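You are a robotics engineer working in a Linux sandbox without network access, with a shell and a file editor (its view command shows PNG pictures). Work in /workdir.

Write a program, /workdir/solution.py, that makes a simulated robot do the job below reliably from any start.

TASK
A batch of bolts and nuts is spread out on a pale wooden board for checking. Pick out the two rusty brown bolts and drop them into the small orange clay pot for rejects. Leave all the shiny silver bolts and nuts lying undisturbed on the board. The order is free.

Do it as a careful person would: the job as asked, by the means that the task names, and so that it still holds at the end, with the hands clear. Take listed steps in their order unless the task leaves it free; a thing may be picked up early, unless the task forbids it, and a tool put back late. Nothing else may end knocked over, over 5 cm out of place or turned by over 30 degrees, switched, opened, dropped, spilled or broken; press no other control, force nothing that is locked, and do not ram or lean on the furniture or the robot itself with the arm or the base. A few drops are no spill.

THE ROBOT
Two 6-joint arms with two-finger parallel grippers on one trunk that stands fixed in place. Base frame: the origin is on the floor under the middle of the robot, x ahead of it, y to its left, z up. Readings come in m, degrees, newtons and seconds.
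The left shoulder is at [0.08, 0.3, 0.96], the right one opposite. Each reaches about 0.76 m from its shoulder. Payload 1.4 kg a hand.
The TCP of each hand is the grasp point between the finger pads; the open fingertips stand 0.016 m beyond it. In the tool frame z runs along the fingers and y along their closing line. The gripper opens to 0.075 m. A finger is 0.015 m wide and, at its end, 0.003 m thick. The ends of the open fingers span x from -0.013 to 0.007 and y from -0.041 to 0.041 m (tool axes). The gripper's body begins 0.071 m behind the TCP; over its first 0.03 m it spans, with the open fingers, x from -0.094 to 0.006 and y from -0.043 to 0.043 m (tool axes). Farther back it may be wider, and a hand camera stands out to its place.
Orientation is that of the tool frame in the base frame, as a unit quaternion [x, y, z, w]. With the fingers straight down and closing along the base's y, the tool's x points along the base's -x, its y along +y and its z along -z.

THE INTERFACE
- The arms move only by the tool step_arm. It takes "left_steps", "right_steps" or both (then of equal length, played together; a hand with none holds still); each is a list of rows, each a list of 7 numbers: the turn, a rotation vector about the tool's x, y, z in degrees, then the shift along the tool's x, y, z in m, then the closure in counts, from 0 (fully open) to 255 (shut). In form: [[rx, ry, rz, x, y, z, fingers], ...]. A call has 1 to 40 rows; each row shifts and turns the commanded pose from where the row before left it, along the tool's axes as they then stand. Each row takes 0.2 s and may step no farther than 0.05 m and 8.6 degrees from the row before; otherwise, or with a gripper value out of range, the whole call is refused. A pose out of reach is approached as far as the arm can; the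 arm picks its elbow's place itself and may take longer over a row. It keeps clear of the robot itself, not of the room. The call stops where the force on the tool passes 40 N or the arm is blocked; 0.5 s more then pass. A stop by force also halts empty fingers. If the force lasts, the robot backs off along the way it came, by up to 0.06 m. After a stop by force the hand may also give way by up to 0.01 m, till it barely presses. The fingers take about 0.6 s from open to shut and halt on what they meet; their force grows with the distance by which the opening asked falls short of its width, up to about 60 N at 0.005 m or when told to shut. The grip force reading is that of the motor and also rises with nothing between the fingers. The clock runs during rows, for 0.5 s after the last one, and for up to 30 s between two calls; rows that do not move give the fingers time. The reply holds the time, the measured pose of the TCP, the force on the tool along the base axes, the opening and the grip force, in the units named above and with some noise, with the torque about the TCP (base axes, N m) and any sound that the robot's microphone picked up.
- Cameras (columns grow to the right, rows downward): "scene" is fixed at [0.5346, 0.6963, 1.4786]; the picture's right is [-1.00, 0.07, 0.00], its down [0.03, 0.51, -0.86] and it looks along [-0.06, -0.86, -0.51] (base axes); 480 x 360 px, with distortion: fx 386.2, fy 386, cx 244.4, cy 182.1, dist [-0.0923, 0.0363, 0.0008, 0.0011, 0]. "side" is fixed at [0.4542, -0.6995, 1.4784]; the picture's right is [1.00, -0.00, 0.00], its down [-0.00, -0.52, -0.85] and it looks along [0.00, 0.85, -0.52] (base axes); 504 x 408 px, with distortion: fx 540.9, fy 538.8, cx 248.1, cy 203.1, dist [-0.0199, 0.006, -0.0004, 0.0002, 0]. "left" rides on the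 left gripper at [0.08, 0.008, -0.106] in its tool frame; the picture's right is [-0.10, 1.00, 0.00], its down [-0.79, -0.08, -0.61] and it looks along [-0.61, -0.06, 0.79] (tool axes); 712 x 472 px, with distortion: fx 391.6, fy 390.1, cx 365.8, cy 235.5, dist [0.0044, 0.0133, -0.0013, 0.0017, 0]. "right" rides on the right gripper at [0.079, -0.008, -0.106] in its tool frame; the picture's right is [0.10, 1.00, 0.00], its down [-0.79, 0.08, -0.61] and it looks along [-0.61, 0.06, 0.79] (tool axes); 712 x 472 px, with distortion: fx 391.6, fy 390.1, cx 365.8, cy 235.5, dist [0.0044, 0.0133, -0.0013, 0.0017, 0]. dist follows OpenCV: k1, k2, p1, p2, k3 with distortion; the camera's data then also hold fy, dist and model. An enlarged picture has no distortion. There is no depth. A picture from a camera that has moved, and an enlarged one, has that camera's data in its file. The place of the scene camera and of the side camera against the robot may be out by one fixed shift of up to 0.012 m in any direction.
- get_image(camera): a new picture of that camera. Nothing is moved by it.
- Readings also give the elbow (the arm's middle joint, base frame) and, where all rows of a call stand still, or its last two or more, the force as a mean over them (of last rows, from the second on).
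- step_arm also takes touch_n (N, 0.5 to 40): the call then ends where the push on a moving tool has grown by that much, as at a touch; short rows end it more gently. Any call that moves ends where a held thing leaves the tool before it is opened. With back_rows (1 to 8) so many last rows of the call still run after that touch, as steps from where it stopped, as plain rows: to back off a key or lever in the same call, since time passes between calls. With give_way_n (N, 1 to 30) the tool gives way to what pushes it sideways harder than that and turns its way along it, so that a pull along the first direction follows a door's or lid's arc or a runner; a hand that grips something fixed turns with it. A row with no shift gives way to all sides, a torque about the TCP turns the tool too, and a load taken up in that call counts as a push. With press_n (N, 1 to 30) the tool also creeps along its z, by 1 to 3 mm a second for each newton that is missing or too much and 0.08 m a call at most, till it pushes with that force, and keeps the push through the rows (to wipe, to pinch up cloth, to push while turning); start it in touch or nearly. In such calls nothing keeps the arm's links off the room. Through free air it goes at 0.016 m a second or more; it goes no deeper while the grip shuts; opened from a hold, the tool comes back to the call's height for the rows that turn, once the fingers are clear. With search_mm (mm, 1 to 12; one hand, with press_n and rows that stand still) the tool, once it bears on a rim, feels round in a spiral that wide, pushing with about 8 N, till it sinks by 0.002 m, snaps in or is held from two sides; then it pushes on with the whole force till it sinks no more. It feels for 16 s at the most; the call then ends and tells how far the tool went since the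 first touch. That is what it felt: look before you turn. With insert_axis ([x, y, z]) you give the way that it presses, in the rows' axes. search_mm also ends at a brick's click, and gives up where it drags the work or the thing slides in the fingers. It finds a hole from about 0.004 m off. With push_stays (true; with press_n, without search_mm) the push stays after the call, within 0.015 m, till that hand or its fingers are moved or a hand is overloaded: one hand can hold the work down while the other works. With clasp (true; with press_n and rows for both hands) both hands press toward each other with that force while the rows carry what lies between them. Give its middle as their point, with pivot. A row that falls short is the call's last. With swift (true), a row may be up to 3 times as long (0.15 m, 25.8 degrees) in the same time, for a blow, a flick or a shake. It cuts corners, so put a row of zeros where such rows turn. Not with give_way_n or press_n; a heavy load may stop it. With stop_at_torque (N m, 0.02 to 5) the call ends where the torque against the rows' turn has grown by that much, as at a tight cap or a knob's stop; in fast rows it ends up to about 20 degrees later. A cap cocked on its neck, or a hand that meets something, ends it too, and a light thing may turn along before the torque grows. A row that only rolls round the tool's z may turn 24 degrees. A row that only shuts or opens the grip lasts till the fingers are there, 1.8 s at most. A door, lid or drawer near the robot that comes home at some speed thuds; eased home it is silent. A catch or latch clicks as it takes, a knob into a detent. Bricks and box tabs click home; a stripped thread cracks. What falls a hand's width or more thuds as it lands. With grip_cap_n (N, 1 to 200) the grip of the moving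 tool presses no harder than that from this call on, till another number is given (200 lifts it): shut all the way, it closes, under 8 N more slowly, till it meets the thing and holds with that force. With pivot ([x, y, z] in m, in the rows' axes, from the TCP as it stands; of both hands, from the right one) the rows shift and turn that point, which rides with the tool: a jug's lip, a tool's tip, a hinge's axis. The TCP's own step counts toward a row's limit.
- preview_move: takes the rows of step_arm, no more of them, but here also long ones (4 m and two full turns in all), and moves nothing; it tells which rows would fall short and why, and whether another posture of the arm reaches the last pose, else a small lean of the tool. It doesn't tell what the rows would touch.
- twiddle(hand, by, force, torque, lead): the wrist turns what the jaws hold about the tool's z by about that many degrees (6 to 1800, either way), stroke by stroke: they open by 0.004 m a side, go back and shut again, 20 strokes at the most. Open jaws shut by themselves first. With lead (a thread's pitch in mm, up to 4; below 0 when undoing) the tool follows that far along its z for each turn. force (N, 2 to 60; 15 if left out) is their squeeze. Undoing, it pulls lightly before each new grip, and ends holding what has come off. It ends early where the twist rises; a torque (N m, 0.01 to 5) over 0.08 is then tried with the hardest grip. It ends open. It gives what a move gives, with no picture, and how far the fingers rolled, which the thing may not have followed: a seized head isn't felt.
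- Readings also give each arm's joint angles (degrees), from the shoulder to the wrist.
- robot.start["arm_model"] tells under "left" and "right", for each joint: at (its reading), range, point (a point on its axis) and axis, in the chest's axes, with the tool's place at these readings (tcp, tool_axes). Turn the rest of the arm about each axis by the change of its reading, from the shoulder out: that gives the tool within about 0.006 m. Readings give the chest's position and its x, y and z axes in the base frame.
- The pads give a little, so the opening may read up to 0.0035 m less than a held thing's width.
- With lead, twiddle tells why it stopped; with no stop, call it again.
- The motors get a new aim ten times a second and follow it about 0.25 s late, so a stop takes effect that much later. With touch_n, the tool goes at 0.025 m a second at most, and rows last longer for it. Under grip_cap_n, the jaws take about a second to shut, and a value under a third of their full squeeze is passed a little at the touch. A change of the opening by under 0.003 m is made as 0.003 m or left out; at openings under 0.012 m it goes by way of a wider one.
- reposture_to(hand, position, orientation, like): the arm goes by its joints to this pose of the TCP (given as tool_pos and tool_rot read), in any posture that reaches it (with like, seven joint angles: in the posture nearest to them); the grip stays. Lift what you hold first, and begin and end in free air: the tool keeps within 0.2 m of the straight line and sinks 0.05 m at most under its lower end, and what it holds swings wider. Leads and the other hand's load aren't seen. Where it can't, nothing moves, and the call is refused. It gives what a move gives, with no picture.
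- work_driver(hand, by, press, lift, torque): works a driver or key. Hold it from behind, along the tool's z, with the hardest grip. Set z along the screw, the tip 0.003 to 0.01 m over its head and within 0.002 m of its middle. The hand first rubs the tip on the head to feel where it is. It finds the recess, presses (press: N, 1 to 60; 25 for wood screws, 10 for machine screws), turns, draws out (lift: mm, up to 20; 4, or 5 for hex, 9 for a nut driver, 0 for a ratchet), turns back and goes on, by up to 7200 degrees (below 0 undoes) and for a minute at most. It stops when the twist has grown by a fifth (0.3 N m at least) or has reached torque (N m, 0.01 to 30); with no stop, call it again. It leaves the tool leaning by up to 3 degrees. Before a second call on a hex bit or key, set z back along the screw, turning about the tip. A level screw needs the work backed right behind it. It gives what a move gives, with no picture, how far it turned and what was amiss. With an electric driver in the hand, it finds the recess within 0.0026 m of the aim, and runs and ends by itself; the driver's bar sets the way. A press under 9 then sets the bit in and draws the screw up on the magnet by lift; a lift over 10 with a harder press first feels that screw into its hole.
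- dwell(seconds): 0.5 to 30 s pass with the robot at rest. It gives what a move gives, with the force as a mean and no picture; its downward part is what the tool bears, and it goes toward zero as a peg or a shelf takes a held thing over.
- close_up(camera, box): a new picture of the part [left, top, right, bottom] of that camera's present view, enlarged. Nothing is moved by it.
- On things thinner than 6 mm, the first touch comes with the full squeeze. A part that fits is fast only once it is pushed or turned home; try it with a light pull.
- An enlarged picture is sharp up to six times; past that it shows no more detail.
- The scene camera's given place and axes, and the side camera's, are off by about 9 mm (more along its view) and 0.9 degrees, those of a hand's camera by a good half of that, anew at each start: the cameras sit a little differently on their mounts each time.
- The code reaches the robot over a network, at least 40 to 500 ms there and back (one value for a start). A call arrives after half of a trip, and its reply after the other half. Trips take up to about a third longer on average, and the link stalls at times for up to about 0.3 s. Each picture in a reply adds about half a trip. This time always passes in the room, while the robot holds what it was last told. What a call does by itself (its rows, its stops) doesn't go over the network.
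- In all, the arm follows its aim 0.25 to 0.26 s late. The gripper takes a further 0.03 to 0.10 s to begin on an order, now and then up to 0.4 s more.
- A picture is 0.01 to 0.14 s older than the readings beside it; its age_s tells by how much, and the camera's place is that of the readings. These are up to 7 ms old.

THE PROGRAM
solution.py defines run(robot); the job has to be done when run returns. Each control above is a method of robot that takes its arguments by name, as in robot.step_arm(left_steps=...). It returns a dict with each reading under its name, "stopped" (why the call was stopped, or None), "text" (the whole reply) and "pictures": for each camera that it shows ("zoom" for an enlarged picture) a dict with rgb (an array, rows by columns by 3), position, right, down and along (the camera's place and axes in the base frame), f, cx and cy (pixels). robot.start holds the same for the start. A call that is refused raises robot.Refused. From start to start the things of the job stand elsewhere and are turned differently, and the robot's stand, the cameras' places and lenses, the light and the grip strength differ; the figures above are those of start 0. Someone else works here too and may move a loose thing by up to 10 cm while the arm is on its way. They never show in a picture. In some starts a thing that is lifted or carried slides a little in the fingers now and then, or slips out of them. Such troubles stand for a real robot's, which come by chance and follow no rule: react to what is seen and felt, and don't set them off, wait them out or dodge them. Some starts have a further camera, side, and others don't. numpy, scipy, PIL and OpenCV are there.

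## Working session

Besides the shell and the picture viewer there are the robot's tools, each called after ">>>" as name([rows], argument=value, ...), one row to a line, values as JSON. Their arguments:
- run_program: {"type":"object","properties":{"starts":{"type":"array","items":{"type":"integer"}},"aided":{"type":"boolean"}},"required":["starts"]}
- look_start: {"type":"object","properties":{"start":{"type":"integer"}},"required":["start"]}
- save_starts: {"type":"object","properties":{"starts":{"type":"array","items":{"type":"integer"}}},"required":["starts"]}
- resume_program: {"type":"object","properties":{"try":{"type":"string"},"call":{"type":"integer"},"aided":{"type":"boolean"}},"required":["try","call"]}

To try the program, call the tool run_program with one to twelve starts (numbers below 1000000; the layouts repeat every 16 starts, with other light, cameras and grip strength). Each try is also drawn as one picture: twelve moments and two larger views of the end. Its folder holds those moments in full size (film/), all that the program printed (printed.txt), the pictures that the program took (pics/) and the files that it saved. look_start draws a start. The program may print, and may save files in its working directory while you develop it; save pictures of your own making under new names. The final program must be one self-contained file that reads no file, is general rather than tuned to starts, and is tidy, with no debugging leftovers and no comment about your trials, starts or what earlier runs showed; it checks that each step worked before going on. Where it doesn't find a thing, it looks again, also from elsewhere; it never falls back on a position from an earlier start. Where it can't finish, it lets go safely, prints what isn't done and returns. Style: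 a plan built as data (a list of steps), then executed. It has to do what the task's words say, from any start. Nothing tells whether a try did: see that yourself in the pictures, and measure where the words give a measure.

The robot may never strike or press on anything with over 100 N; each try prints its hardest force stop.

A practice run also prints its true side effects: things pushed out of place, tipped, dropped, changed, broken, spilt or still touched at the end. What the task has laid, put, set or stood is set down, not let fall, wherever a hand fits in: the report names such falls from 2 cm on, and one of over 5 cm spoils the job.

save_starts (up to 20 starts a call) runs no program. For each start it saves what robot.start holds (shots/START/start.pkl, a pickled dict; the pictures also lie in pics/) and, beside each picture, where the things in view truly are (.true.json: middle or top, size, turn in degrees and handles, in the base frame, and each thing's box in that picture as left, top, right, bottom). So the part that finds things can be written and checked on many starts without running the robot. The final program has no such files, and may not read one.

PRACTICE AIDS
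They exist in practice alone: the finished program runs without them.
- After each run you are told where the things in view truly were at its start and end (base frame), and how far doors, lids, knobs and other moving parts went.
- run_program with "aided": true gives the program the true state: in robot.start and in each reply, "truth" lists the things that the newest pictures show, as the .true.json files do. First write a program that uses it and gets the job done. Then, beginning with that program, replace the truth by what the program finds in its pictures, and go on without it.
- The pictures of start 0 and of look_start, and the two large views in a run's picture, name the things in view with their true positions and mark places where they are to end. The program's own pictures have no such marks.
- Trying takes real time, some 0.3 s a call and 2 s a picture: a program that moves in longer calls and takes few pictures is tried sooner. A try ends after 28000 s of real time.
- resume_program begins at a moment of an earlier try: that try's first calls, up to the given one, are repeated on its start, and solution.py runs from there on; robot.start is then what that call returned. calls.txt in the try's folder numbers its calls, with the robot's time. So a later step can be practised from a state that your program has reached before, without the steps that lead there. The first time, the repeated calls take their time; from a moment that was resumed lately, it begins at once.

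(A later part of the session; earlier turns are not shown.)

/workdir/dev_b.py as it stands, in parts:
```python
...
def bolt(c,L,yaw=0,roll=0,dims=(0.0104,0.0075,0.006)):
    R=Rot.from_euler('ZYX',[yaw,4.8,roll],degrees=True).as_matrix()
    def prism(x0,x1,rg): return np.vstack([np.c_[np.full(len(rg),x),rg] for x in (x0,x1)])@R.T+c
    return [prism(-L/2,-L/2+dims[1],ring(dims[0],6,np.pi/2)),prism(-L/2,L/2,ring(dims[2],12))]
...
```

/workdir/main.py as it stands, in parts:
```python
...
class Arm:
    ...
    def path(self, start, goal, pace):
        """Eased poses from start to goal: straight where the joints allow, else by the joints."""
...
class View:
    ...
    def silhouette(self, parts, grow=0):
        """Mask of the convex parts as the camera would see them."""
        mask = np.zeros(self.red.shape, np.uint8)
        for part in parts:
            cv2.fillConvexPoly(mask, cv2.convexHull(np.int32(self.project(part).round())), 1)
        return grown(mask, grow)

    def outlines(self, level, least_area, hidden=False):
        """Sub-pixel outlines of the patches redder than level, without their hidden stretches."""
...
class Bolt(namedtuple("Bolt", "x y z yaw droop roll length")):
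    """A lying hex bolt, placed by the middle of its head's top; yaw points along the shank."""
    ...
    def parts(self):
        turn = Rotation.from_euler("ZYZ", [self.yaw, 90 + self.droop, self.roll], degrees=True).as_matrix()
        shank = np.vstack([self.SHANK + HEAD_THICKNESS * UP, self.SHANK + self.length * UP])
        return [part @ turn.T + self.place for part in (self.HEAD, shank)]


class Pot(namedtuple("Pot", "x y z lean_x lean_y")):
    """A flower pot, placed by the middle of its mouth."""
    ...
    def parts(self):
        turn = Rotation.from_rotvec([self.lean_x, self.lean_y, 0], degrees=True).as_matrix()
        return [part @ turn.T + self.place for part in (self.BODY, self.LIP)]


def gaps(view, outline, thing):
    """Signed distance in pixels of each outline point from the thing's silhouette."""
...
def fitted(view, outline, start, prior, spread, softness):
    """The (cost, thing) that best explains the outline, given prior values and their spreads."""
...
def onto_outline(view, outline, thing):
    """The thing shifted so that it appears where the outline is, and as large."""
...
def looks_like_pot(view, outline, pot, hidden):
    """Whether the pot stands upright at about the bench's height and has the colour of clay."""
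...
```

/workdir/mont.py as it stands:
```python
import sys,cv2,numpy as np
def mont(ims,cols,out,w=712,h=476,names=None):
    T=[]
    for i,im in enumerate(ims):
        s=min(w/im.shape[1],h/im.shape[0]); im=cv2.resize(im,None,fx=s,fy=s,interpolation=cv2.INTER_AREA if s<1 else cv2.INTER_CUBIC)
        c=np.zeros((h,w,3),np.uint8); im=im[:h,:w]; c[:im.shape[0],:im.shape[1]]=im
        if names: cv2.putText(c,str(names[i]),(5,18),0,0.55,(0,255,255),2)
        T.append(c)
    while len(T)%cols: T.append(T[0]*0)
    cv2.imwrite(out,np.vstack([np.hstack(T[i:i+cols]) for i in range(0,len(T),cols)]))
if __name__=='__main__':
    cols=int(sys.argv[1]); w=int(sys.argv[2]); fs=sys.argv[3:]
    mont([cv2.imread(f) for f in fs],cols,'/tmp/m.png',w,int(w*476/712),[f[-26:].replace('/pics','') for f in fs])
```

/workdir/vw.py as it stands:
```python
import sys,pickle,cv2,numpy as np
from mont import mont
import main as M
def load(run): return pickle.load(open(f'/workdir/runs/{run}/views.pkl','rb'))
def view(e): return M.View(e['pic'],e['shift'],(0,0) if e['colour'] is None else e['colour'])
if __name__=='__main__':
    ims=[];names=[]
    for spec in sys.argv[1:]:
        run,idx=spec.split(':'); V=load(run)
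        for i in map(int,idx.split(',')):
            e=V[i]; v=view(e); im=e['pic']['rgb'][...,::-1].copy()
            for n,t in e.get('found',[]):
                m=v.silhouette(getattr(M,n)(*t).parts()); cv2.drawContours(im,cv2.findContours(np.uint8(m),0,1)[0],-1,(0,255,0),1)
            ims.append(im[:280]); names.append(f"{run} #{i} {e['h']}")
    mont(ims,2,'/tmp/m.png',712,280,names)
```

>>> run_program(starts=[1000,2001,3004,4010,5012,100002])

```text
start 1000: the program ran to its end; ended at 153 s after 97 calls; force stops 0; side effects: none; picture: runs/014_start1000/film.png
truly, at the start (base frame, m): scrap bolt middle [0.553, 0.14, 0.906], turned 0.0 degrees; clay pot middle [0.569, -0.208, 0.921], turned 103.0 degrees; scrap bolt middle [0.583, 0.06, 0.906], turned 0.0 degrees; hex bolt middle [0.547, 0.1, 0.905], turned 0.0 degrees; hex bolt middle [0.536, 0.18, 0.904], turned 0.0 degrees; hex bolt middle [0.58, 0.03, 0.905], turned -1.0 degrees; hex bolt middle [0.588, 0.117, 0.903], turned 0.0 degrees; hex bolt middle [0.589, 0.189, 0.903], turned 0.0 degrees; hex bolt middle [0.533, 0.019, 0.904], turned -3.0 degrees; hex nut middle [0.593, 0.14, 0.904], turned 0.0 degrees; hex nut middle [0.5, 0.06, 0.905], turned 0.0 degrees; sign board middle [0.543, 0.1, 0.889], turned 90.0 degrees; wood block middle [0.775, 0.3, 0.925], turned -85.0 degrees; screw board middle [0.6, -0.65, 0.918], turned -90.0 degrees; battery pack middle [0.83, -0.25, 0.911], turned 8.0 degrees
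truly, at the end (base frame, m): scrap bolt middle [0.565, -0.191, 0.914], turned 165.0 degrees; clay pot middle [0.571, -0.209, 0.921], turned 103.0 degrees; scrap bolt middle [0.582, -0.217, 0.918], turned -13.0 degrees; hex bolt middle [0.547, 0.1, 0.905], turned 0.0 degrees; hex bolt middle [0.536, 0.18, 0.904], turned 0.0 degrees; hex bolt middle [0.58, 0.03, 0.905], turned -1.0 degrees; hex bolt middle [0.589, 0.117, 0.903], turned 0.0 degrees; hex bolt middle [0.59, 0.189, 0.903], turned 0.0 degrees; hex bolt middle [0.533, 0.019, 0.904], turned -3.0 degrees; hex nut middle [0.593, 0.14, 0.904], turned 0.0 degrees; hex nut middle [0.5, 0.06, 0.905], turned 0.0 degrees; sign board middle [0.543, 0.1, 0.889], turned 90.0 degrees; wood block middle [0.775, 0.3, 0.925], turned -85.0 degrees; cordless drill chuck middle [0.768, -0.046, 1.107], turned to 0.0 degrees (shut 0.0, open 360.0)
truly, parts that move: deck screw slides from 0 (shut) to 27 (open) mm: 0 at the start, 0 to 0 on the way, 0 at the end; cordless drill chuck turns from 0 (shut) to 360 (open) degrees: 0 at the start, 0 to 0 on the way, 0 at the end; cordless drill trigger slides from 0 (shut) to 8 (open) mm: -0 at the start, -0 to -0 on the way, -0 at the end
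inspect_bolt: the left hand cannot take the bolt
hold_over_pot: the pot has moved
Done: the rusty bolts are in the pot.

start 2001: the program ran to its end; ended at 187 s after 129 calls; force stops 0; side effects: none; picture: runs/014_start2001/film.png
truly, at the start (base frame, m): scrap bolt middle [0.6, 0.0, 0.906], turned 0.0 degrees; clay pot middle [0.56, -0.275, 0.921], turned 94.0 degrees; scrap bolt middle [0.63, -0.08, 0.906], turned 0.0 degrees; hex bolt middle [0.594, -0.04, 0.905], turned 0.0 degrees; hex bolt middle [0.583, 0.04, 0.904], turned 0.0 degrees; hex bolt middle [0.627, -0.11, 0.905], turned -1.0 degrees; hex bolt middle [0.635, -0.023, 0.903], turned 0.0 degrees; hex bolt middle [0.636, 0.049, 0.903], turned 0.0 degrees; hex bolt middle [0.58, -0.121, 0.904], turned -3.0 degrees; hex nut middle [0.64, 0.0, 0.904], turned 0.0 degrees; hex nut middle [0.547, -0.08, 0.905], turned 0.0 degrees; sign board middle [0.59, -0.04, 0.889], turned 90.0 degrees; wood block middle [0.775, 0.2, 0.925], turned -85.0 degrees; yellow sponge middle [0.8, 0.425, 0.9]; deck screw middle [0.6, -0.67, 0.981], slid to 0.0 (shut 0.0, open 0.027); battery pack middle [0.83, -0.35, 0.911], turned 8.0 degrees
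truly, at the end (base frame, m): scrap bolt middle [0.571, -0.278, 0.914], turned -89.0 degrees; clay pot middle [0.56, -0.275, 0.921], turned 95.0 degrees; scrap bolt middle [0.555, -0.287, 0.917], turned -64.0 degrees; hex bolt middle [0.594, -0.04, 0.905], turned 0.0 degrees; hex bolt middle [0.583, 0.04, 0.904], turned 0.0 degrees; hex bolt middle [0.627, -0.11, 0.905], turned -1.0 degrees; hex bolt middle [0.636, -0.023, 0.903], turned 0.0 degrees; hex bolt middle [0.637, 0.049, 0.903], turned 0.0 degrees; hex bolt middle [0.58, -0.121, 0.904], turned -3.0 degrees; hex nut middle [0.64, 0.0, 0.904], turned 0.0 degrees; hex nut middle [0.547, -0.08, 0.905], turned 0.0 degrees; sign board middle [0.59, -0.04, 0.889], turned 90.0 degrees; cordless drill chuck middle [0.768, -0.146, 1.107], turned to 0.0 degrees (shut 0.0, open 360.0); wood block middle [0.775, 0.2, 0.925], turned -85.0 degrees
truly, parts that move: deck screw slides from 0 (shut) to 27 (open) mm: 0 at the start, 0 to 0 on the way, 0 at the end; cordless drill chuck turns from 0 (shut) to 360 (open) degrees: 0 at the start, 0 to 0 on the way, 0 at the end; cordless drill trigger slides from 0 (shut) to 8 (open) mm: -0 at the start, -0 to -0 on the way, -0 at the end
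centre_over_pot: the pot is not under the bolt
Done: the rusty bolts are in the pot.

start 3004: the program ran to its end; ended at 181 s after 115 calls; force stops 0; side effects: none; picture: runs/014_start3004/film.png
truly, at the start (base frame, m): scrap bolt middle [0.65, -0.027, 0.906], turned 0.0 degrees; clay pot middle [0.593, -0.349, 0.921], turned -75.0 degrees; scrap bolt middle [0.68, -0.107, 0.906], turned 0.0 degrees; hex bolt middle [0.644, -0.067, 0.905], turned 0.0 degrees; hex bolt middle [0.633, 0.013, 0.904], turned 0.0 degrees; hex bolt middle [0.677, -0.137, 0.905], turned -1.0 degrees; hex bolt middle [0.685, -0.05, 0.903], turned 0.0 degrees; hex bolt middle [0.686, 0.022, 0.903], turned 0.0 degrees; hex bolt middle [0.63, -0.148, 0.904], turned -3.0 degrees; hex nut middle [0.69, -0.027, 0.904], turned 0.0 degrees; hex nut middle [0.597, -0.107, 0.905], turned 0.0 degrees; sign board middle [0.64, -0.067, 0.889], turned 90.0 degrees; deck screw middle [0.65, -0.62, 0.981], slid to 0.0 (shut 0.0, open 0.027); wood block middle [0.825, 0.25, 0.925], turned -85.0 degrees
truly, at the end (base frame, m): scrap bolt middle [0.593, -0.355, 0.91], turned -71.0 degrees; clay pot middle [0.593, -0.348, 0.921], turned -75.0 degrees; scrap bolt middle [0.608, -0.355, 0.918], turned -85.0 degrees; hex bolt middle [0.644, -0.067, 0.905], turned 0.0 degrees; hex bolt middle [0.633, 0.013, 0.904], turned 0.0 degrees; hex bolt middle [0.677, -0.137, 0.905], turned -1.0 degrees; hex bolt middle [0.686, -0.05, 0.903], turned 2.0 degrees; hex bolt middle [0.687, 0.022, 0.903], turned 0.0 degrees; hex bolt middle [0.63, -0.148, 0.904], turned -3.0 degrees; hex nut middle [0.69, -0.027, 0.904], turned 0.0 degrees; hex nut middle [0.597, -0.107, 0.905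], turned 0.0 degrees; sign board middle [0.64, -0.067, 0.889], turned 90.0 degrees
truly, parts that move: deck screw slides from 0 (shut) to 27 (open) mm: 0 at the start, 0 to 0 on the way, 0 at the end; cordless drill chuck turns from 0 (shut) to 360 (open) degrees: 0 at the start, 0 to 0 on the way, 0 at the end; cordless drill trigger slides from 0 (shut) to 8 (open) mm: -0 at the start, -0 to -0 on the way, -0 at the end
inspect_bolt: no rusty bolt lies there
centre_over_pot: the pot is not under the bolt
hover: the pose is out of reach
Done: the rusty bolts are in the pot.

start 4010: the program ran to its end; ended at 244 s after 164 calls; force stops 0; side effects: none; picture: runs/014_start4010/film.png
truly, at the start (base frame, m): scrap bolt middle [0.6, 0.327, 0.906], turned 0.0 degrees; clay pot middle [0.621, -0.023, 0.921], turned -105.0 degrees; scrap bolt middle [0.63, 0.247, 0.906], turned 0.0 degrees; hex bolt middle [0.594, 0.287, 0.905], turned 0.0 degrees; hex bolt middle [0.583, 0.367, 0.904], turned 0.0 degrees; hex bolt middle [0.627, 0.217, 0.905], turned -1.0 degrees; hex bolt middle [0.635, 0.304, 0.903], turned 0.0 degrees; hex bolt middle [0.636, 0.376, 0.903], turned 0.0 degrees; hex bolt middle [0.58, 0.206, 0.904], turned -3.0 degrees; hex nut middle [0.64, 0.327, 0.904], turned 0.0 degrees; hex nut middle [0.547, 0.247, 0.905], turned 0.0 degrees; sign board middle [0.59, 0.287, 0.889], turned 90.0 degrees; wood block middle [0.775, 0.3, 0.925], turned -85.0 degrees; screw board middle [0.6, -0.65, 0.918], turned -90.0 degrees; battery pack middle [0.83, -0.25, 0.911], turned 8.0 degrees
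truly, at the end (base frame, m): scrap bolt middle [0.631, -0.022, 0.912], turned -24.0 degrees; clay pot middle [0.622, -0.021, 0.921], turned -102.0 degrees; scrap bolt middle [0.61, -0.032, 0.918], turned 166.0 degrees; hex bolt middle [0.594, 0.287, 0.905], turned 0.0 degrees; hex bolt middle [0.583, 0.367, 0.904], turned 0.0 degrees; hex bolt middle [0.627, 0.217, 0.905], turned -1.0 degrees; hex bolt middle [0.636, 0.304, 0.903], turned 0.0 degrees; hex bolt middle [0.637, 0.376, 0.903], turned 0.0 degrees; hex bolt middle [0.58, 0.206, 0.904], turned -3.0 degrees; hex nut middle [0.64, 0.327, 0.904], turned 0.0 degrees; hex nut middle [0.547, 0.247, 0.905], turned 0.0 degrees; sign board middle [0.59, 0.287, 0.889], turned 90.0 degrees; wood block middle [0.775, 0.3, 0.925], turned -85.0 degrees; cordless drill chuck middle [0.768, -0.046, 1.107], turned to 0.0 degrees (shut 0.0, open 360.0)
truly, parts that move: deck screw slides from 0 (shut) to 27 (open) mm: 0 at the start, 0 to 0 on the way, 0 at the end; cordless drill chuck turns from 0 (shut) to 360 (open) degrees: 0 at the start, 0 to 0 on the way, 0 at the end; cordless drill trigger slides from 0 (shut) to 8 (open) mm: -0 at the start, -0 to -0 on the way, -0 at the end
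centre_over_pot: the pot is not under the bolt
centre_over_pot: the pot is not under the bolt
hover: the bolt is not where it was
Done: the rusty bolts are in the pot.

start 5012: the program ran to its end; ended at 153 s after 106 calls; force stops 0; side effects: none; picture: runs/014_start5012/film.png
truly, at the start (base frame, m): scrap bolt middle [0.6, -0.007, 0.906], turned 0.0 degrees; clay pot middle [0.615, -0.407, 0.921], turned 107.0 degrees; scrap bolt middle [0.63, -0.087, 0.906], turned 0.0 degrees; hex bolt middle [0.594, -0.047, 0.905], turned 0.0 degrees; hex bolt middle [0.583, 0.033, 0.904], turned 0.0 degrees; hex bolt middle [0.627, -0.117, 0.905], turned -1.0 degrees; hex bolt middle [0.635, -0.03, 0.903], turned 0.0 degrees; hex bolt middle [0.636, 0.042, 0.903], turned 0.0 degrees; hex bolt middle [0.58, -0.128, 0.904], turned -3.0 degrees; hex nut middle [0.64, -0.007, 0.904], turned 0.0 degrees; hex nut middle [0.547, -0.087, 0.905], turned 0.0 degrees; sign board middle [0.59, -0.047, 0.889], turned 90.0 degrees; wood block middle [0.775, 0.2, 0.925], turned -85.0 degrees; yellow sponge middle [0.8, 0.425, 0.9]; battery pack middle [0.83, -0.35, 0.911], turned 8.0 degrees
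truly, at the end (base frame, m): scrap bolt middle [0.596, -0.404, 0.914], turned 117.0 degrees; clay pot middle [0.615, -0.407, 0.921], turned 107.0 degrees; scrap bolt middle [0.617, -0.397, 0.917], turned 109.0 degrees; hex bolt middle [0.594, -0.047, 0.905], turned 0.0 degrees; hex bolt middle [0.583, 0.033, 0.904], turned 0.0 degrees; hex bolt middle [0.627, -0.117, 0.905], turned -1.0 degrees; hex bolt middle [0.636, -0.03, 0.903], turned 0.0 degrees; hex bolt middle [0.637, 0.042, 0.903], turned 0.0 degrees; hex bolt middle [0.58, -0.128, 0.904], turned -3.0 degrees; hex nut middle [0.64, -0.007, 0.904], turned 0.0 degrees; hex nut middle [0.547, -0.087, 0.905], turned 0.0 degrees; sign board middle [0.59, -0.047, 0.889], turned 90.0 degrees; cordless drill chuck middle [0.768, -0.146, 1.107], turned to 0.0 degrees (shut 0.0, open 360.0); wood block middle [0.775, 0.2, 0.925], turned -85.0 degrees
truly, parts that move: cordless drill chuck turns from 0 (shut) to 360 (open) degrees: 0 at the start, 0 to 0 on the way, 0 at the end; cordless drill trigger slides from 0 (shut) to 8 (open) mm: -0 at the start, -0 to -0 on the way, -0 at the end; deck screw slides from 0 (shut) to 27 (open) mm: 0 at the start, 0 to 0 on the way, 0 at the end
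hover: the bolt is not where it was
Done: the rusty bolts are in the pot.

start 100002: the program ran to its end; ended at 214 s after 127 calls; force stops 0; side effects: none; picture: runs/014_start100002/film.png
truly, at the start (base frame, m): scrap bolt middle [0.6, -0.048, 0.906], turned 0.0 degrees; clay pot middle [0.583, -0.429, 0.921], turned 60.0 degrees; scrap bolt middle [0.63, -0.128, 0.906], turned 0.0 degrees; hex bolt middle [0.594, -0.088, 0.905], turned 0.0 degrees; hex bolt middle [0.583, -0.008, 0.904], turned 0.0 degrees; hex bolt middle [0.627, -0.158, 0.905], turned -1.0 degrees; hex bolt middle [0.635, -0.071, 0.903], turned 0.0 degrees; hex bolt middle [0.636, 0.001, 0.903], turned 0.0 degrees; hex bolt middle [0.58, -0.169, 0.904], turned -3.0 degrees; hex nut middle [0.64, -0.048, 0.904], turned 0.0 degrees; hex nut middle [0.547, -0.128, 0.905], turned 0.0 degrees; sign board middle [0.59, -0.088, 0.889], turned 90.0 degrees; wood block middle [0.775, 0.25, 0.925], turned -85.0 degrees; deck screw middle [0.6, -0.62, 0.981], slid to 0.0 (shut 0.0, open 0.027); battery pack middle [0.83, -0.3, 0.911], turned 8.0 degrees; yellow sponge middle [0.8, 0.475, 0.9]
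truly, at the end (base frame, m): scrap bolt middle [0.588, -0.427, 0.907], turned -49.0 degrees; clay pot middle [0.583, -0.429, 0.921], turned 60.0 degrees; scrap bolt middle [0.578, -0.439, 0.918], turned -150.0 degrees; hex bolt middle [0.594, -0.088, 0.905], turned 0.0 degrees; hex bolt middle [0.583, -0.008, 0.904], turned 0.0 degrees; hex bolt middle [0.627, -0.158, 0.905], turned -1.0 degrees; hex bolt middle [0.636, -0.071, 0.903], turned 0.0 degrees; hex bolt middle [0.637, 0.001, 0.903], turned 0.0 degrees; hex bolt middle [0.58, -0.169, 0.904], turned -3.0 degrees; hex nut middle [0.64, -0.048, 0.904], turned 0.0 degrees; hex nut middle [0.547, -0.128, 0.905], turned 0.0 degrees; sign board middle [0.59, -0.088, 0.889], turned 90.0 degrees; wood block middle [0.775, 0.25, 0.925], turned -85.0 degrees; cordless drill chuck middle [0.768, -0.096, 1.107], turned to 0.0 degrees (shut 0.0, open 360.0); deck screw middle [0.6, -0.62, 0.981], slid to 0.0 (shut 0.0, open 0.027)
truly, parts that move: deck screw slides from 0 (shut) to 27 (open) mm: 0 at the start, 0 to 0 on the way, 0 at the end; cordless drill chuck turns from 0 (shut) to 360 (open) degrees: 0 at the start, 0 to 0 on the way, 0 at the end; cordless drill trigger slides from 0 (shut) to 8 (open) mm: -0 at the start, -0 to -0 on the way, -0 at the end
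inspect_bolt: no rusty bolt lies there
hold_over_pot: the pot has moved
hover: the bolt is not where it was
Done: the rusty bolts are in the pot.
```

```bash
cd /workdir && for r in 014_start4010 014_start2001 014_start3004; do echo == $r; awk '/INJECT pot after approach/{f=1} /STEP release|STEP lay_down/{f=0} f' runs/$r/log.txt | cut -c1-130; done
```

```text
== 014_start4010
INJECT pot after approach [-26.7, -74.2, 0.0]
STEP hold_over_pot []
    move l t55.0 goal [591.6, -92.0, 1002.8] tilt 74 err [-1.0, 3.3, -1.1] w 0.0097 F [-1.6, 2.4, 0.8] q [76.7, -6.5]  
    look #14 left
      find_pot  None
    move l t57.4 goal [601.7, -100.7, 968.4] tilt 74 err [-2.4, 3.4, -3.7] w 0.0097 F [-1.0, 1.6, -0.2] q [76.6, -11.1]  
STEP centre_over_pot []
    look #15 left
      find_pot  None
SETBACK the pot is not under the bolt
STEP note_setback []
STEP rise_clear []
    move l t59.7 goal [599.4, -97.3, 1009.7] tilt 72 err [1.1, -1.8, -21.4] w 0.0097 F [0.5, 0.6, -3.5] q [70.6, -3.4]  
    move l t61.0 goal [599.4, -97.3, 1036.2] tilt 72 err [0.6, -1.3, -18.7] w 0.0097 F [0.4, 0.7, -2.7] q [66.1, 1.7]  
STEP approach_pot []
    move l t63.4 goal [497.7, -22.7, 1047.8] tilt 42 err [-1.5, -2.9, -6.1] w 0.0097 F [-1.3, 2.2, -1.6] q [49.6, 53.1]  
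    look #16 left
      find_pot  Pot[620.6, -19.5, 947.9] lean 0.5 0.2
STEP hold_over_pot []
    move l t66.7 goal [617.8, -17.8, 1002.9] tilt 74 err [-4.3, -4.2, 1.3] w 0.0097 F [-0.3, 0.0, 1.5] q [85.1, -12.1]  
    look #17 left
      find_pot  Pot[621.0, -10.1, 952.3] lean -0.7 1.0
    move l t68.9 goal [630.3, -21.6, 967.3] tilt 74 err [-1.6, -3.2, 3.7] w 0.0097 F [0.0, 0.0, 0.7] q [85.0, -17.8]  
STEP centre_over_pot []
    look #18 left
      find_pot  Pot[630.7, -20.3, 950.8] lean 1.4 2.9
    move l t70.3 goal [637.2, -19.8, 968.6] tilt 75 err [-4.3, -2.6, -5.9] w 0.0097 F [-5.0, 2.3, -1.1] q [84.3, -17.8]  
    look #19 left
      find_pot  Pot[615.1, 0.4, 948.1] lean 0.2 -1.0
    move l t72.1 goal [625.3, -0.2, 969.4] tilt 65 err [-1.0, -5.1, -18.5] w 0.0097 F [4.3, -2.6, -2.1] q [78.6, -2.3]  
    look #20 left
      find_pot  Pot[627.7, -16.5, 953.9] lean -0.1 0.4
    move l t73.9 goal [635.8, -15.3, 969.6] tilt 75 err [2.0, -1.8, -0.4] w 0.0097 F [1.4, -0.8, 0.8] q [83.9, -18.0]  
SETBACK the pot is not under the bolt
STEP note_setback []
STEP rise_clear []
    move l t75.8 goal [637.8, -17.1, 1014.2] tilt 75 err [-2.3, 0.7, -16.3] w 0.0097 F [0.3, 1.0, -2.2] q [79.4, -10.2]  
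    move l t77.3 goal [637.8, -17.1, 1049.3] tilt 75 err [-1.9, 0.6, -17.8] w 0.0097 F [-0.5, 0.0, -3.4] q [73.3, -2.7]  
STEP choose_hand_over_spot []
    move l t80.3 goal [416.2, 77.4, 1070.0] tilt 30 err [-1.6, 1.5, -9.0] w 0.0097 F [-0.8, 0.7, -3.4] q [63.1, 69.3]  
    look #21 left
      find_free_spot  Grasp[530.0, -70.0, 873.4] heading=-31.8 tilt=36 opening=0.025 lead=0 cost=0
== 014_start2001
INJECT pot after approach [-6.1, -54.3, 0.0]
STEP hold_over_pot []
    move r t48.5 goal [559.2, -330.5, 1020.5] tilt 74 err [-2.8, 1.9, -0.2] w 0.0096 F [0.8, 0.6, 1.5] q [120.7, -15.3]  
    look #12 right
      find_pot  None
    move r t50.5 goal [572.6, -332.2, 985.6] tilt 74 err [-2.8, 2.4, -1.1] w 0.0096 F [0.3, 0.6, 2.0] q [122.7, -23.1]  
STEP centre_over_pot []
    look #13 right
      find_pot  Pot[568.0, -275.8, 971.2] lean 0.2 0.5
SETBACK the pot is not under the bolt
STEP note_setback []
STEP rise_clear []
    move r t52.5 goal [569.9, -329.8, 1029.5] tilt 73 err [-1.6, -0.8, -14.7] w 0.0096 F [-0.5, 0.5, -4.9] q [117.4, -14.0]  
    move r t54.0 goal [569.9, -329.8, 1060.4] tilt 73 err [-1.3, -1.7, -15.5] w 0.0096 F [0.5, 0.0, -2.4] q [112.2, -7.2]  
STEP hold_over_pot []
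    move r t56.0 goal [567.3, -275.8, 1026.2] tilt 74 err [-2.0, -3.8, 0.2] w 0.0096 F [0.0, -0.2, 1.4] q [119.1, -16.1]  
    look #14 right
      find_pot  Pot[559.6, -272.4, 971.0] lean 0.3 -3.7
    move r t58.0 goal [580.3, -273.4, 991.1] tilt 74 err [0.8, -2.2, 1.4] w 0.0096 F [-0.7, -0.5, 1.1] q [120.6, -23.9]  
STEP centre_over_pot []
    look #15 right
      find_pot  Pot[560.4, -272.7, 969.3] lean -0.4 0.9
    move r t59.5 goal [571.0, -269.8, 991.0] tilt 72 err [2.1, -2.6, -9.8] w 0.0096 F [4.3, -0.3, -1.4] q [121.8, -22.5]  
    look #16 right
      find_pot  Pot[559.0, -272.1, 970.9] lean -1.0 -1.1
== 014_start3004
INJECT pot after approach [10.0, 91.0, 0.0]
STEP hold_over_pot []
    move r t67.4 goal [609.1, -262.1, 1029.1] tilt 80 err [0.1, 3.3, -15.6] w 0.0099 F [3.0, 1.1, -0.6] q [114.4, -25.4]  
    look #14 right
      find_pot  None
    move r t69.3 goal [621.0, -262.9, 1002.0] tilt 80 err [-2.0, 4.0, -4.3] w 0.0099 F [0.5, -0.4, 1.8] q [114.9, -30.4]  
STEP centre_over_pot []
    look #15 right
      find_pot  None
SETBACK the pot is not under the bolt
STEP note_setback []
STEP rise_clear []
    move r t71.4 goal [619.0, -258.9, 1042.6] tilt 79 err [-1.4, -0.5, -17.2] w 0.0099 F [-0.6, 0.9, -4.1] q [110.3, -21.7]  
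    move r t72.6 goal [619.0, -258.9, 1066.5] tilt 79 err [0.3, -0.4, -16.9] w 0.0099 F [4.8, 0.9, -2.4] q [106.1, -16.4]  
STEP approach_pot []
    move r t75.4 goal [577.4, -177.1, 1027.5] tilt 40 err [-0.2, -3.3, -0.9] w 0.0099 F [-6.5, -2.5, -4.1] q [46.4, 60.3]  
    look #16 right
      find_pot  Pot[592.0, -345.2, 967.4] lean -1.3 -0.5
STEP hold_over_pot []
    move r t79.5 goal [594.6, -345.4, 1034.1] tilt 80 err [1.1, 0.2, -7.4] w 0.0099 F [1.4, 0.0, 1.2] q [117.3, -26.0]  
    look #17 right
      find_pot  Pot[573.6, -358.2, 961.6] lean -0.4 -1.2
    move r t81.6 goal [606.0, -346.5, 1002.8] tilt 80 err [1.4, -0.2, -2.2] w 0.0099 F [-0.9, 0.2, 1.0] q [118.3, -32.3]  
STEP centre_over_pot []
    look #18 right
      find_pot  Pot[595.2, -351.4, 957.7] lean -0.5 2.8
```

```bash
cd /workdir && python3 - <<'EOF'
import vw,cv2,numpy as np, main as M
from mont import mont
ims=[];names=[]
for run,idx in (('014_start4010',(17,18,19,20)),('014_start3004',(17,18))):
    V=vw.load(run)
    for i in idx:
        e=V[i]; v=vw.view(e); im=e['pic']['rgb'][...,::-1].copy()
        for n,t in e.get('found',[]):
            for part in getattr(M,n)(*t).parts():
                cv2.drawContours(im,cv2.findContours(np.uint8(v.silhouette([part])),0,1)[0],-1,(0,255,0),1)
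        ims.append(im[:360]); names.append(f"{run} #{i}")
mont(ims,2,'/tmp/m.png',712,360,names)
EOF
```

```text
(no output)
```

View /tmp/m.png

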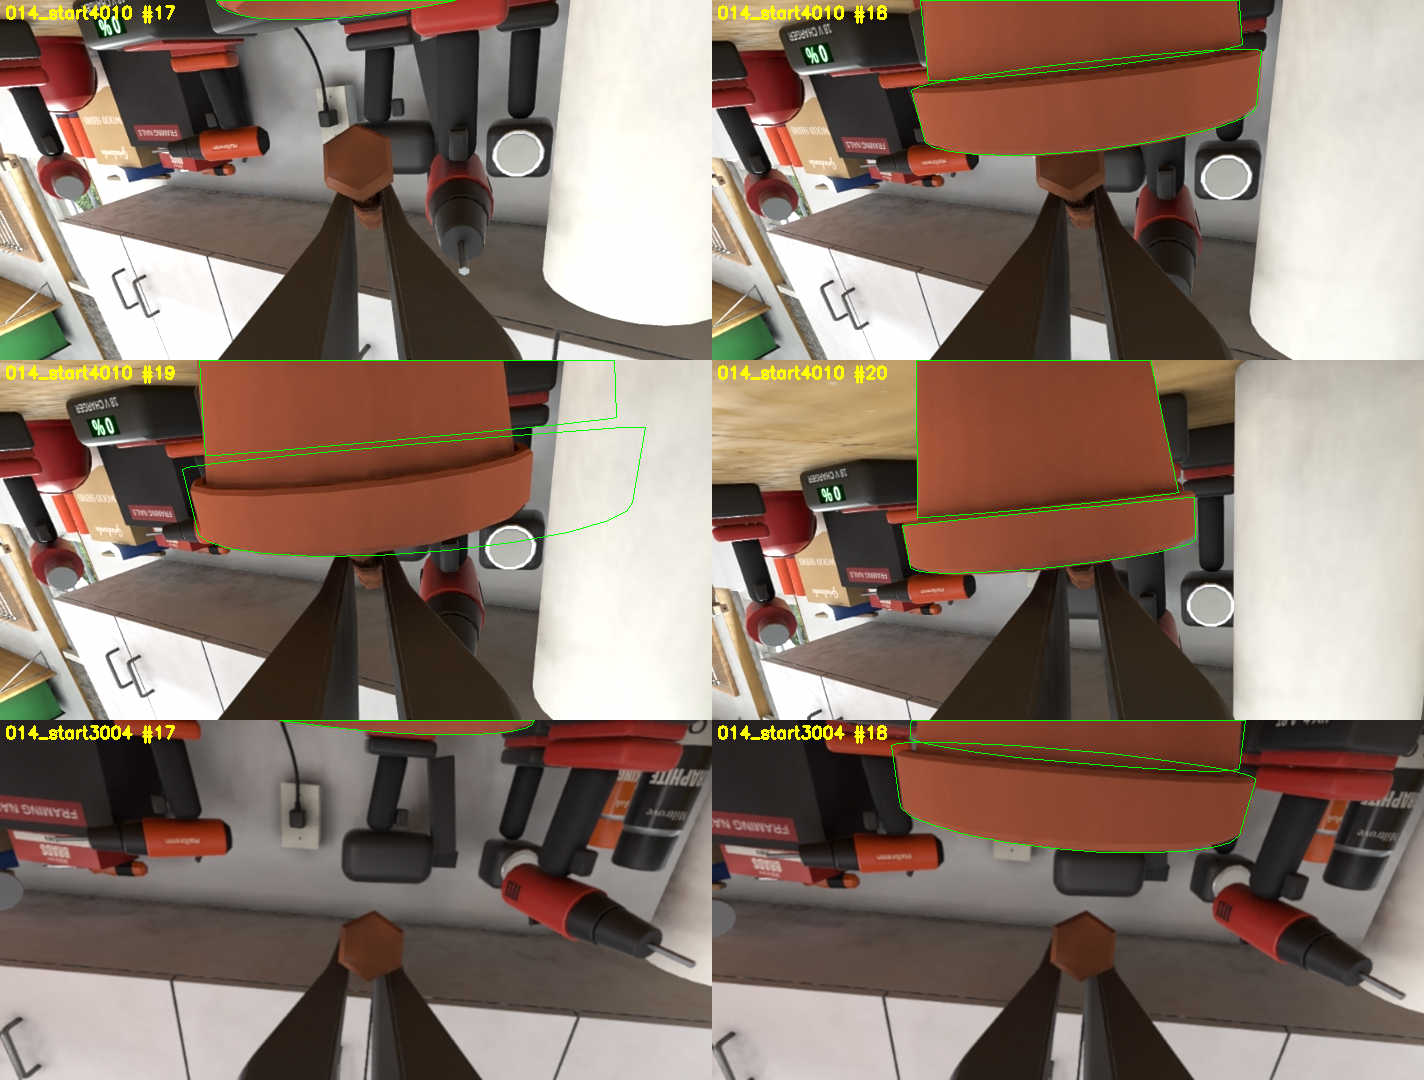

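```bash
cd /workdir && cat dev_q.py; cat > dev_v.py <<'EOF'
import re,sys,glob,os,numpy as np, vw, main as M
rows=[]
for d in sorted(glob.glob('runs/01[1-4]_start*')):
    run=os.path.basename(d); V=vw.load(run); step=None
    for l in open(d+'/log.txt'):
        if l.startswith('STEP'): step=l.split()[1]
        m=re.match(r'\s+look #(\d+)',l)
        if m:
            i=int(m[1]); ps=[M.Pot(*x) for k,x in V[i].get('found',[]) if k=='Pot']
            if ps:
                v=vw.view(V[i]); ins=v.silhouette(ps[0].parts())
                rows.append((step,(v.red[ins]>M.CLAY_RED).mean(),run,i))
for st in sorted({r[0] for r in rows}):
    R=sorted(r[1:] for r in rows if r[0]==st); f=np.array([r[0] for r in R])
    print(st,len(f),np.percentile(f,[1,5,25,50]).round(2),[(round(a,2),b,c) for a,b,c in R[:6]])
EOF
python3 dev_v.py | sed 's/np.float64//g'
```

```text
import sys,glob,os; sys.path.insert(0,'/workdir')
import main as M, numpy as np, util, vw, cv2
from multiprocessing import Pool
POT={s:[o['centre'] for o in util.truth(s) if o['name']=='clay pot'][0] for s in range(16)}
def work(run):
    s=int(run.split('start')[-1]); rows=[]; last=None
    tr=np.array([*POT[s%16][:2],.962])
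    for i,e in enumerate(vw.load(run)):
        if e['colour'] is None: continue
        old=[M.Pot(*t) for n,t in e.get('found',[]) if n=='Pot']
        if not old: continue
        v=vw.view(e); survey=e['width']>0.07 and e['tip'][2]>1.03
        p=M.find_pot(v,None if survey else last)
        d=lambda p: None if p is None else ((p.place-tr)*1e3).round().tolist()
        if p is None or np.linalg.norm(p.place-old[0].place)>0.006 or np.linalg.norm((p.place-tr)[:2])>0.03: rows.append((run,i,'survey' if survey else 'held' if e['width']<0.02 else 'insp','old',d(old[0]),'new',d(p),'share %.2f'%v.share_shown(old[0])))
        last=p or last
    return rows
if __name__=='__main__':
    runs=[os.path.basename(os.path.dirname(f)) for p in sys.argv[1:] for f in glob.glob(f'runs/{p}*/views.pkl')]
    for r in sum(Pool(2).map(work,runs),[]): print(*r)
approach_pot 50 [0.93 0.96 0.98 0.98] [((0.92), '014_start4010', 42), ((0.95), '014_start5012', 12), ((0.95), '014_start2001', 11), ((0.97), '014_start2001', 23), ((0.97), '011_start33', 10), ((0.97), '014_start3004', 28)]
centre_over_pot 60 [0.82 0.97 0.98 0.99] [((0.75), '014_start4010', 19), ((0.88), '012_start400007', 31), ((0.94), '014_start4010', 31), ((0.97), '011_start40', 25), ((0.97), '013_start1000', 31), ((0.97), '014_start5012', 14)]
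hold_over_pot 9 [0.9  0.91 0.95 0.97] [((0.9), '014_start4010', 17), ((0.91), '014_start3004', 17), ((0.95), '014_start100002', 38), ((0.97), '014_start2001', 14), ((0.97), '014_start4010', 29), ((0.98), '014_start5012', 27)]
inspect_bolt 52 [0.75 0.88 0.97 0.97] [((0.69), '012_start500009', 12), ((0.81), '014_start2001', 27), ((0.86), '011_start33', 16), ((0.88), '013_start1000', 26), ((0.89), '012_start500009', 26), ((0.89), '012_start100002', 24)]
survey 241 [0.7  0.8  0.95 0.96] [((0.61), '013_start4010', 56), ((0.64), '011_start30', 26), ((0.7), '014_start2001', 40), ((0.7), '013_start2001', 26), ((0.72), '014_start3004', 37), ((0.77), '014_start3004', 34)]
```

```bash
cd /workdir && cat > dev_w.py <<'EOF'
import vw,cv2,numpy as np, main as M, sys
from mont import mont
ims=[];names=[]
for spec in sys.argv[1:]:
    run,i=spec.split(':'); i=int(i); V=vw.load(run); e=V[i]; v=vw.view(e)
    prev=[M.Pot(*x) for j in range(i) for k,x in V[j].get('found',[]) if k=='Pot'][-1]
    im=e['pic']['rgb'][...,::-1].copy()
    for o in v.outlines(M.CLAY_RED,1200):
        for p in o: cv2.circle(im,tuple(np.int32(p)),2,(255,255,0),-1)
    for n,t in e.get('found',[]):
        if n=='Pot': cv2.drawContours(im,cv2.findContours(np.uint8(v.silhouette(M.Pot(*t).parts())),0,1)[0],-1,(0,255,0),1)
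    ims.append(im[:300]); names.append(spec)
mont(ims,2,'/tmp/m.png',712,300,names)
EOF
python3 dev_w.py 014_start4010:19 012_start400007:31 012_start500009:12 013_start4010:56 011_start30:26 014_start2001:40
```

```text
(no output)
```

View /tmp/m.png

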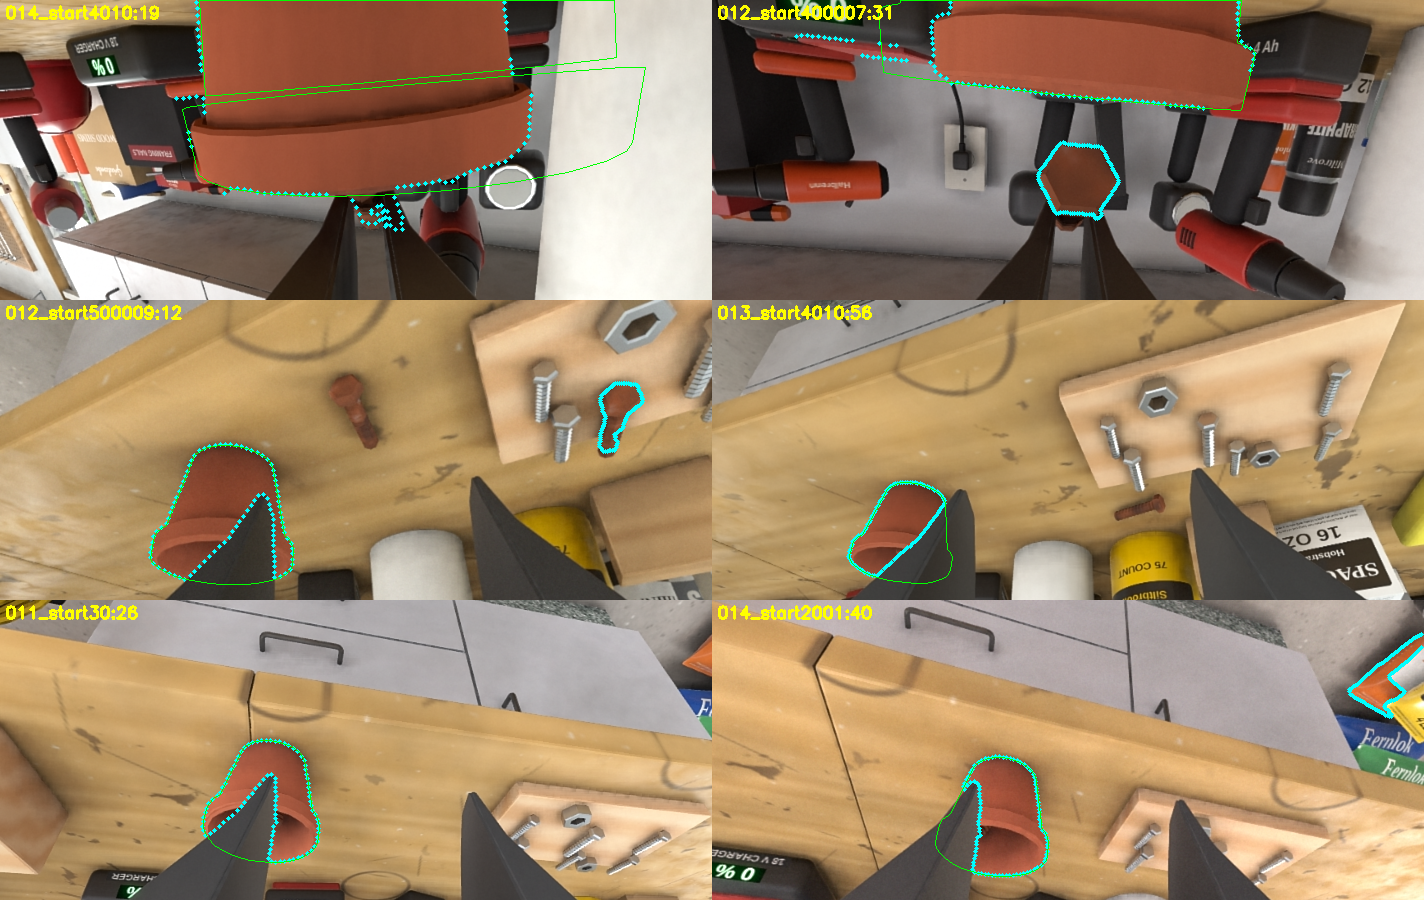

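```bash
cd /workdir && cat > dev_x.py <<'EOF'
import re,sys,glob,os,numpy as np, vw, main as M, util
from scipy.spatial.transform import Rotation as R
def cands(view,expected,hidden):
    plain = M.Pot(0, 0, M.WORK_HEIGHT + M.POT_HEIGHT, 0, 0); trials=[]
    for outline in view.outlines(M.CLAY_RED, 1200, hidden):
        start = M.onto_outline(view, outline, plain)
        trials.append((outline, start, plain._replace(x=start.x, y=start.y), 0.1))
    points = np.vstack(expected.parts())
    elsewhere = ~view.silhouette([1.5 * points - 0.5 * points.mean(axis=0)])
    trials += [(outline, expected, expected._replace(lean_x=0, lean_y=0), 0.02) for outline in view.outlines(M.CLAY_RED, 1200, elsewhere | hidden)]
    out=[]
    for outline, pot, prior, spread in trials:
        for softness in (5.0, 0.7): cost, pot = M.fitted(view, outline, pot, prior, [spread, spread, 0.02, 3, 3], softness)
        if np.linalg.norm(pot.place-expected.place)<0.035 and M.looks_like_pot(view,outline,pot,hidden):
            ins=view.silhouette(pot.parts())&~hidden
            out.append((spread,cost,(view.red[ins]>M.CLAY_RED).mean(),(np.abs(M.gaps(view,outline,pot))<2).mean(),pot))
    return out
n=0
for d in sorted(glob.glob('runs/01[1-4]_start*')):
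    run=os.path.basename(d); V=vw.load(run); step=None; prev=None; bolt=None; grasp=None
    for l in open(d+'/log.txt'):
        if l.startswith('STEP'): step=l.split()[1]
        m=re.match(r'\s+look #(\d+)',l)
        if m:
            i=int(m[1]); e=V[i]; ps=[M.Pot(*x) for k,x in e.get('found',[]) if k=='Pot']
            if step=='grip':
                bs=[M.Bolt(*x) for k,x in e.get('found',[]) if k=='Bolt']
                if bs: bolt,grasp=bs[0],(e['tip'],R.from_quat(e['quat']))
            if step=='centre_over_pot' and ps and bolt:
                v=vw.view(e); load=[(R.from_quat(e['quat'])*grasp[1].inv()).apply(p-grasp[0])+e['tip'] for p in bolt.parts()]
                c=cands(v,prev,v.silhouette(load,14)); n+=1
                P=np.array([x[-1].place for x in c]+[ps[0].place])
                if len(c)==0 or np.ptp(P,axis=0).max()>0.004 or min(x[2] for x in c)<0.96:
                    print(run,i,'logged',(ps[0].place*1e3).round(),'prev',(prev.place*1e3).round())
                    for x in c: print('     sp %.2f cost %.0f fill %.2f edge %.2f'%x[:4],(x[4].place*1e3).round())
            if ps and step!='hold_over_pot': prev=ps[0]
print(n)
EOF
python3 dev_x.py
```

```text
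011_start27 11 logged [ 577. -342.  966.] prev [ 582. -341.  963.]
     sp 0.10 cost 60 fill 0.65 edge 0.63 [ 563. -340.  984.]
     sp 0.02 cost 39 fill 0.99 edge 0.77 [ 577. -342.  966.]
011_start29 13 logged [ 535. -420.  957.] prev [ 528. -424.  957.]
     sp 0.10 cost 34 fill 0.70 edge 0.79 [ 525. -419.  973.]
     sp 0.02 cost 19 fill 0.98 edge 0.88 [ 535. -420.  957.]
011_start29 23 logged [ 535. -420.  957.] prev [ 528. -424.  957.]
     sp 0.10 cost 49 fill 0.74 edge 0.64 [ 521. -418.  974.]
     sp 0.02 cost 18 fill 0.98 edge 0.89 [ 535. -420.  957.]
011_start33 21 logged [ 562. -275.  968.] prev [ 565. -275.  964.]
     sp 0.10 cost 86 fill 0.70 edge 0.32 [ 549. -275.  987.]
     sp 0.02 cost 25 fill 0.99 edge 0.85 [ 562. -275.  968.]
012_start100002 37 logged [ 585. -429.  963.] prev [ 581. -432.  960.]
     sp 0.10 cost 52 fill 0.73 edge 0.60 [ 570. -427.  981.]
     sp 0.02 cost 19 fill 0.99 edge 0.94 [ 585. -429.  963.]
012_start200004 32 logged [ 620. -407.  961.] prev [ 617. -409.  957.]
     sp 0.10 cost 54 fill 0.77 edge 0.64 [ 614. -407.  977.]
     sp 0.02 cost 18 fill 0.99 edge 0.91 [ 620. -407.  961.]
012_start300006 17 logged [595. -88. 952.] prev [591. -88. 950.]
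     sp 0.10 cost 30 fill 0.77 edge 0.81 [587. -82. 969.]
     sp 0.02 cost 25 fill 0.99 edge 0.85 [596. -89. 952.]
012_start400007 31 logged [ 581. -290.  948.] prev [ 591. -286.  950.]
     sp 0.02 cost 70 fill 0.88 edge 0.61 [ 581. -290.  948.]
012_start400007 32 logged [ 597. -283.  948.] prev [ 581. -290.  948.]
     sp 0.10 cost 36 fill 0.78 edge 0.76 [ 589. -284.  963.]
     sp 0.02 cost 16 fill 0.99 edge 1.00 [ 596. -283.  948.]
012_start500009 17 logged [623. -16. 974.] prev [629. -16. 973.]
     sp 0.10 cost 54 fill 0.72 edge 0.66 [611.  -8. 993.]
     sp 0.02 cost 16 fill 0.99 edge 0.93 [623. -16. 974.]
012_start500009 31 logged [622. -16. 975.] prev [628. -16. 973.]
     sp 0.10 cost 67 fill 0.90 edge 0.56 [614.  -5. 975.]
     sp 0.02 cost 40 fill 0.99 edge 0.76 [622. -15. 975.]
014_start2001 13 logged [ 568. -276.  971.] prev [ 566. -276.  966.]
     sp 0.10 cost 18 fill 0.99 edge 0.96 [ 560. -276.  969.]
     sp 0.02 cost 18 fill 0.99 edge 0.96 [ 560. -276.  969.]
014_start4010 18 logged [631. -20. 951.] prev [621. -19. 948.]
     sp 0.10 cost 65 fill 0.79 edge 0.61 [609. -17. 946.]
     sp 0.02 cost 20 fill 0.99 edge 0.89 [631. -20. 951.]
014_start4010 19 logged [615.   0. 948.] prev [631. -20. 951.]
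     sp 0.02 cost 31 fill 0.99 edge 0.81 [631. -21. 952.]
     sp 0.02 cost 15 fill 0.77 edge 0.89 [618.  -3. 948.]
014_start4010 20 logged [628. -16. 954.] prev [615.   0. 948.]
     sp 0.10 cost 51 fill 0.74 edge 0.68 [615.  -5. 971.]
     sp 0.02 cost 35 fill 0.99 edge 0.78 [628. -17. 954.]
014_start4010 31 logged [620. -19. 953.] prev [626. -20. 956.]
     sp 0.02 cost 7 fill 0.93 edge 1.00 [620. -19. 953.]
014_start4010 46 logged [631. -19. 951.] prev [631. -18. 951.]
     sp 0.10 cost 93 fill 0.91 edge 0.41 [624. -16. 958.]
     sp 0.02 cost 55 fill 0.99 edge 0.62 [631. -19. 951.]
014_start5012 28 logged [ 621. -408.  961.] prev [ 620. -410.  959.]
     sp 0.10 cost 67 fill 0.76 edge 0.45 [ 602. -406.  979.]
     sp 0.02 cost 24 fill 0.99 edge 0.84 [ 621. -408.  961.]
59
```

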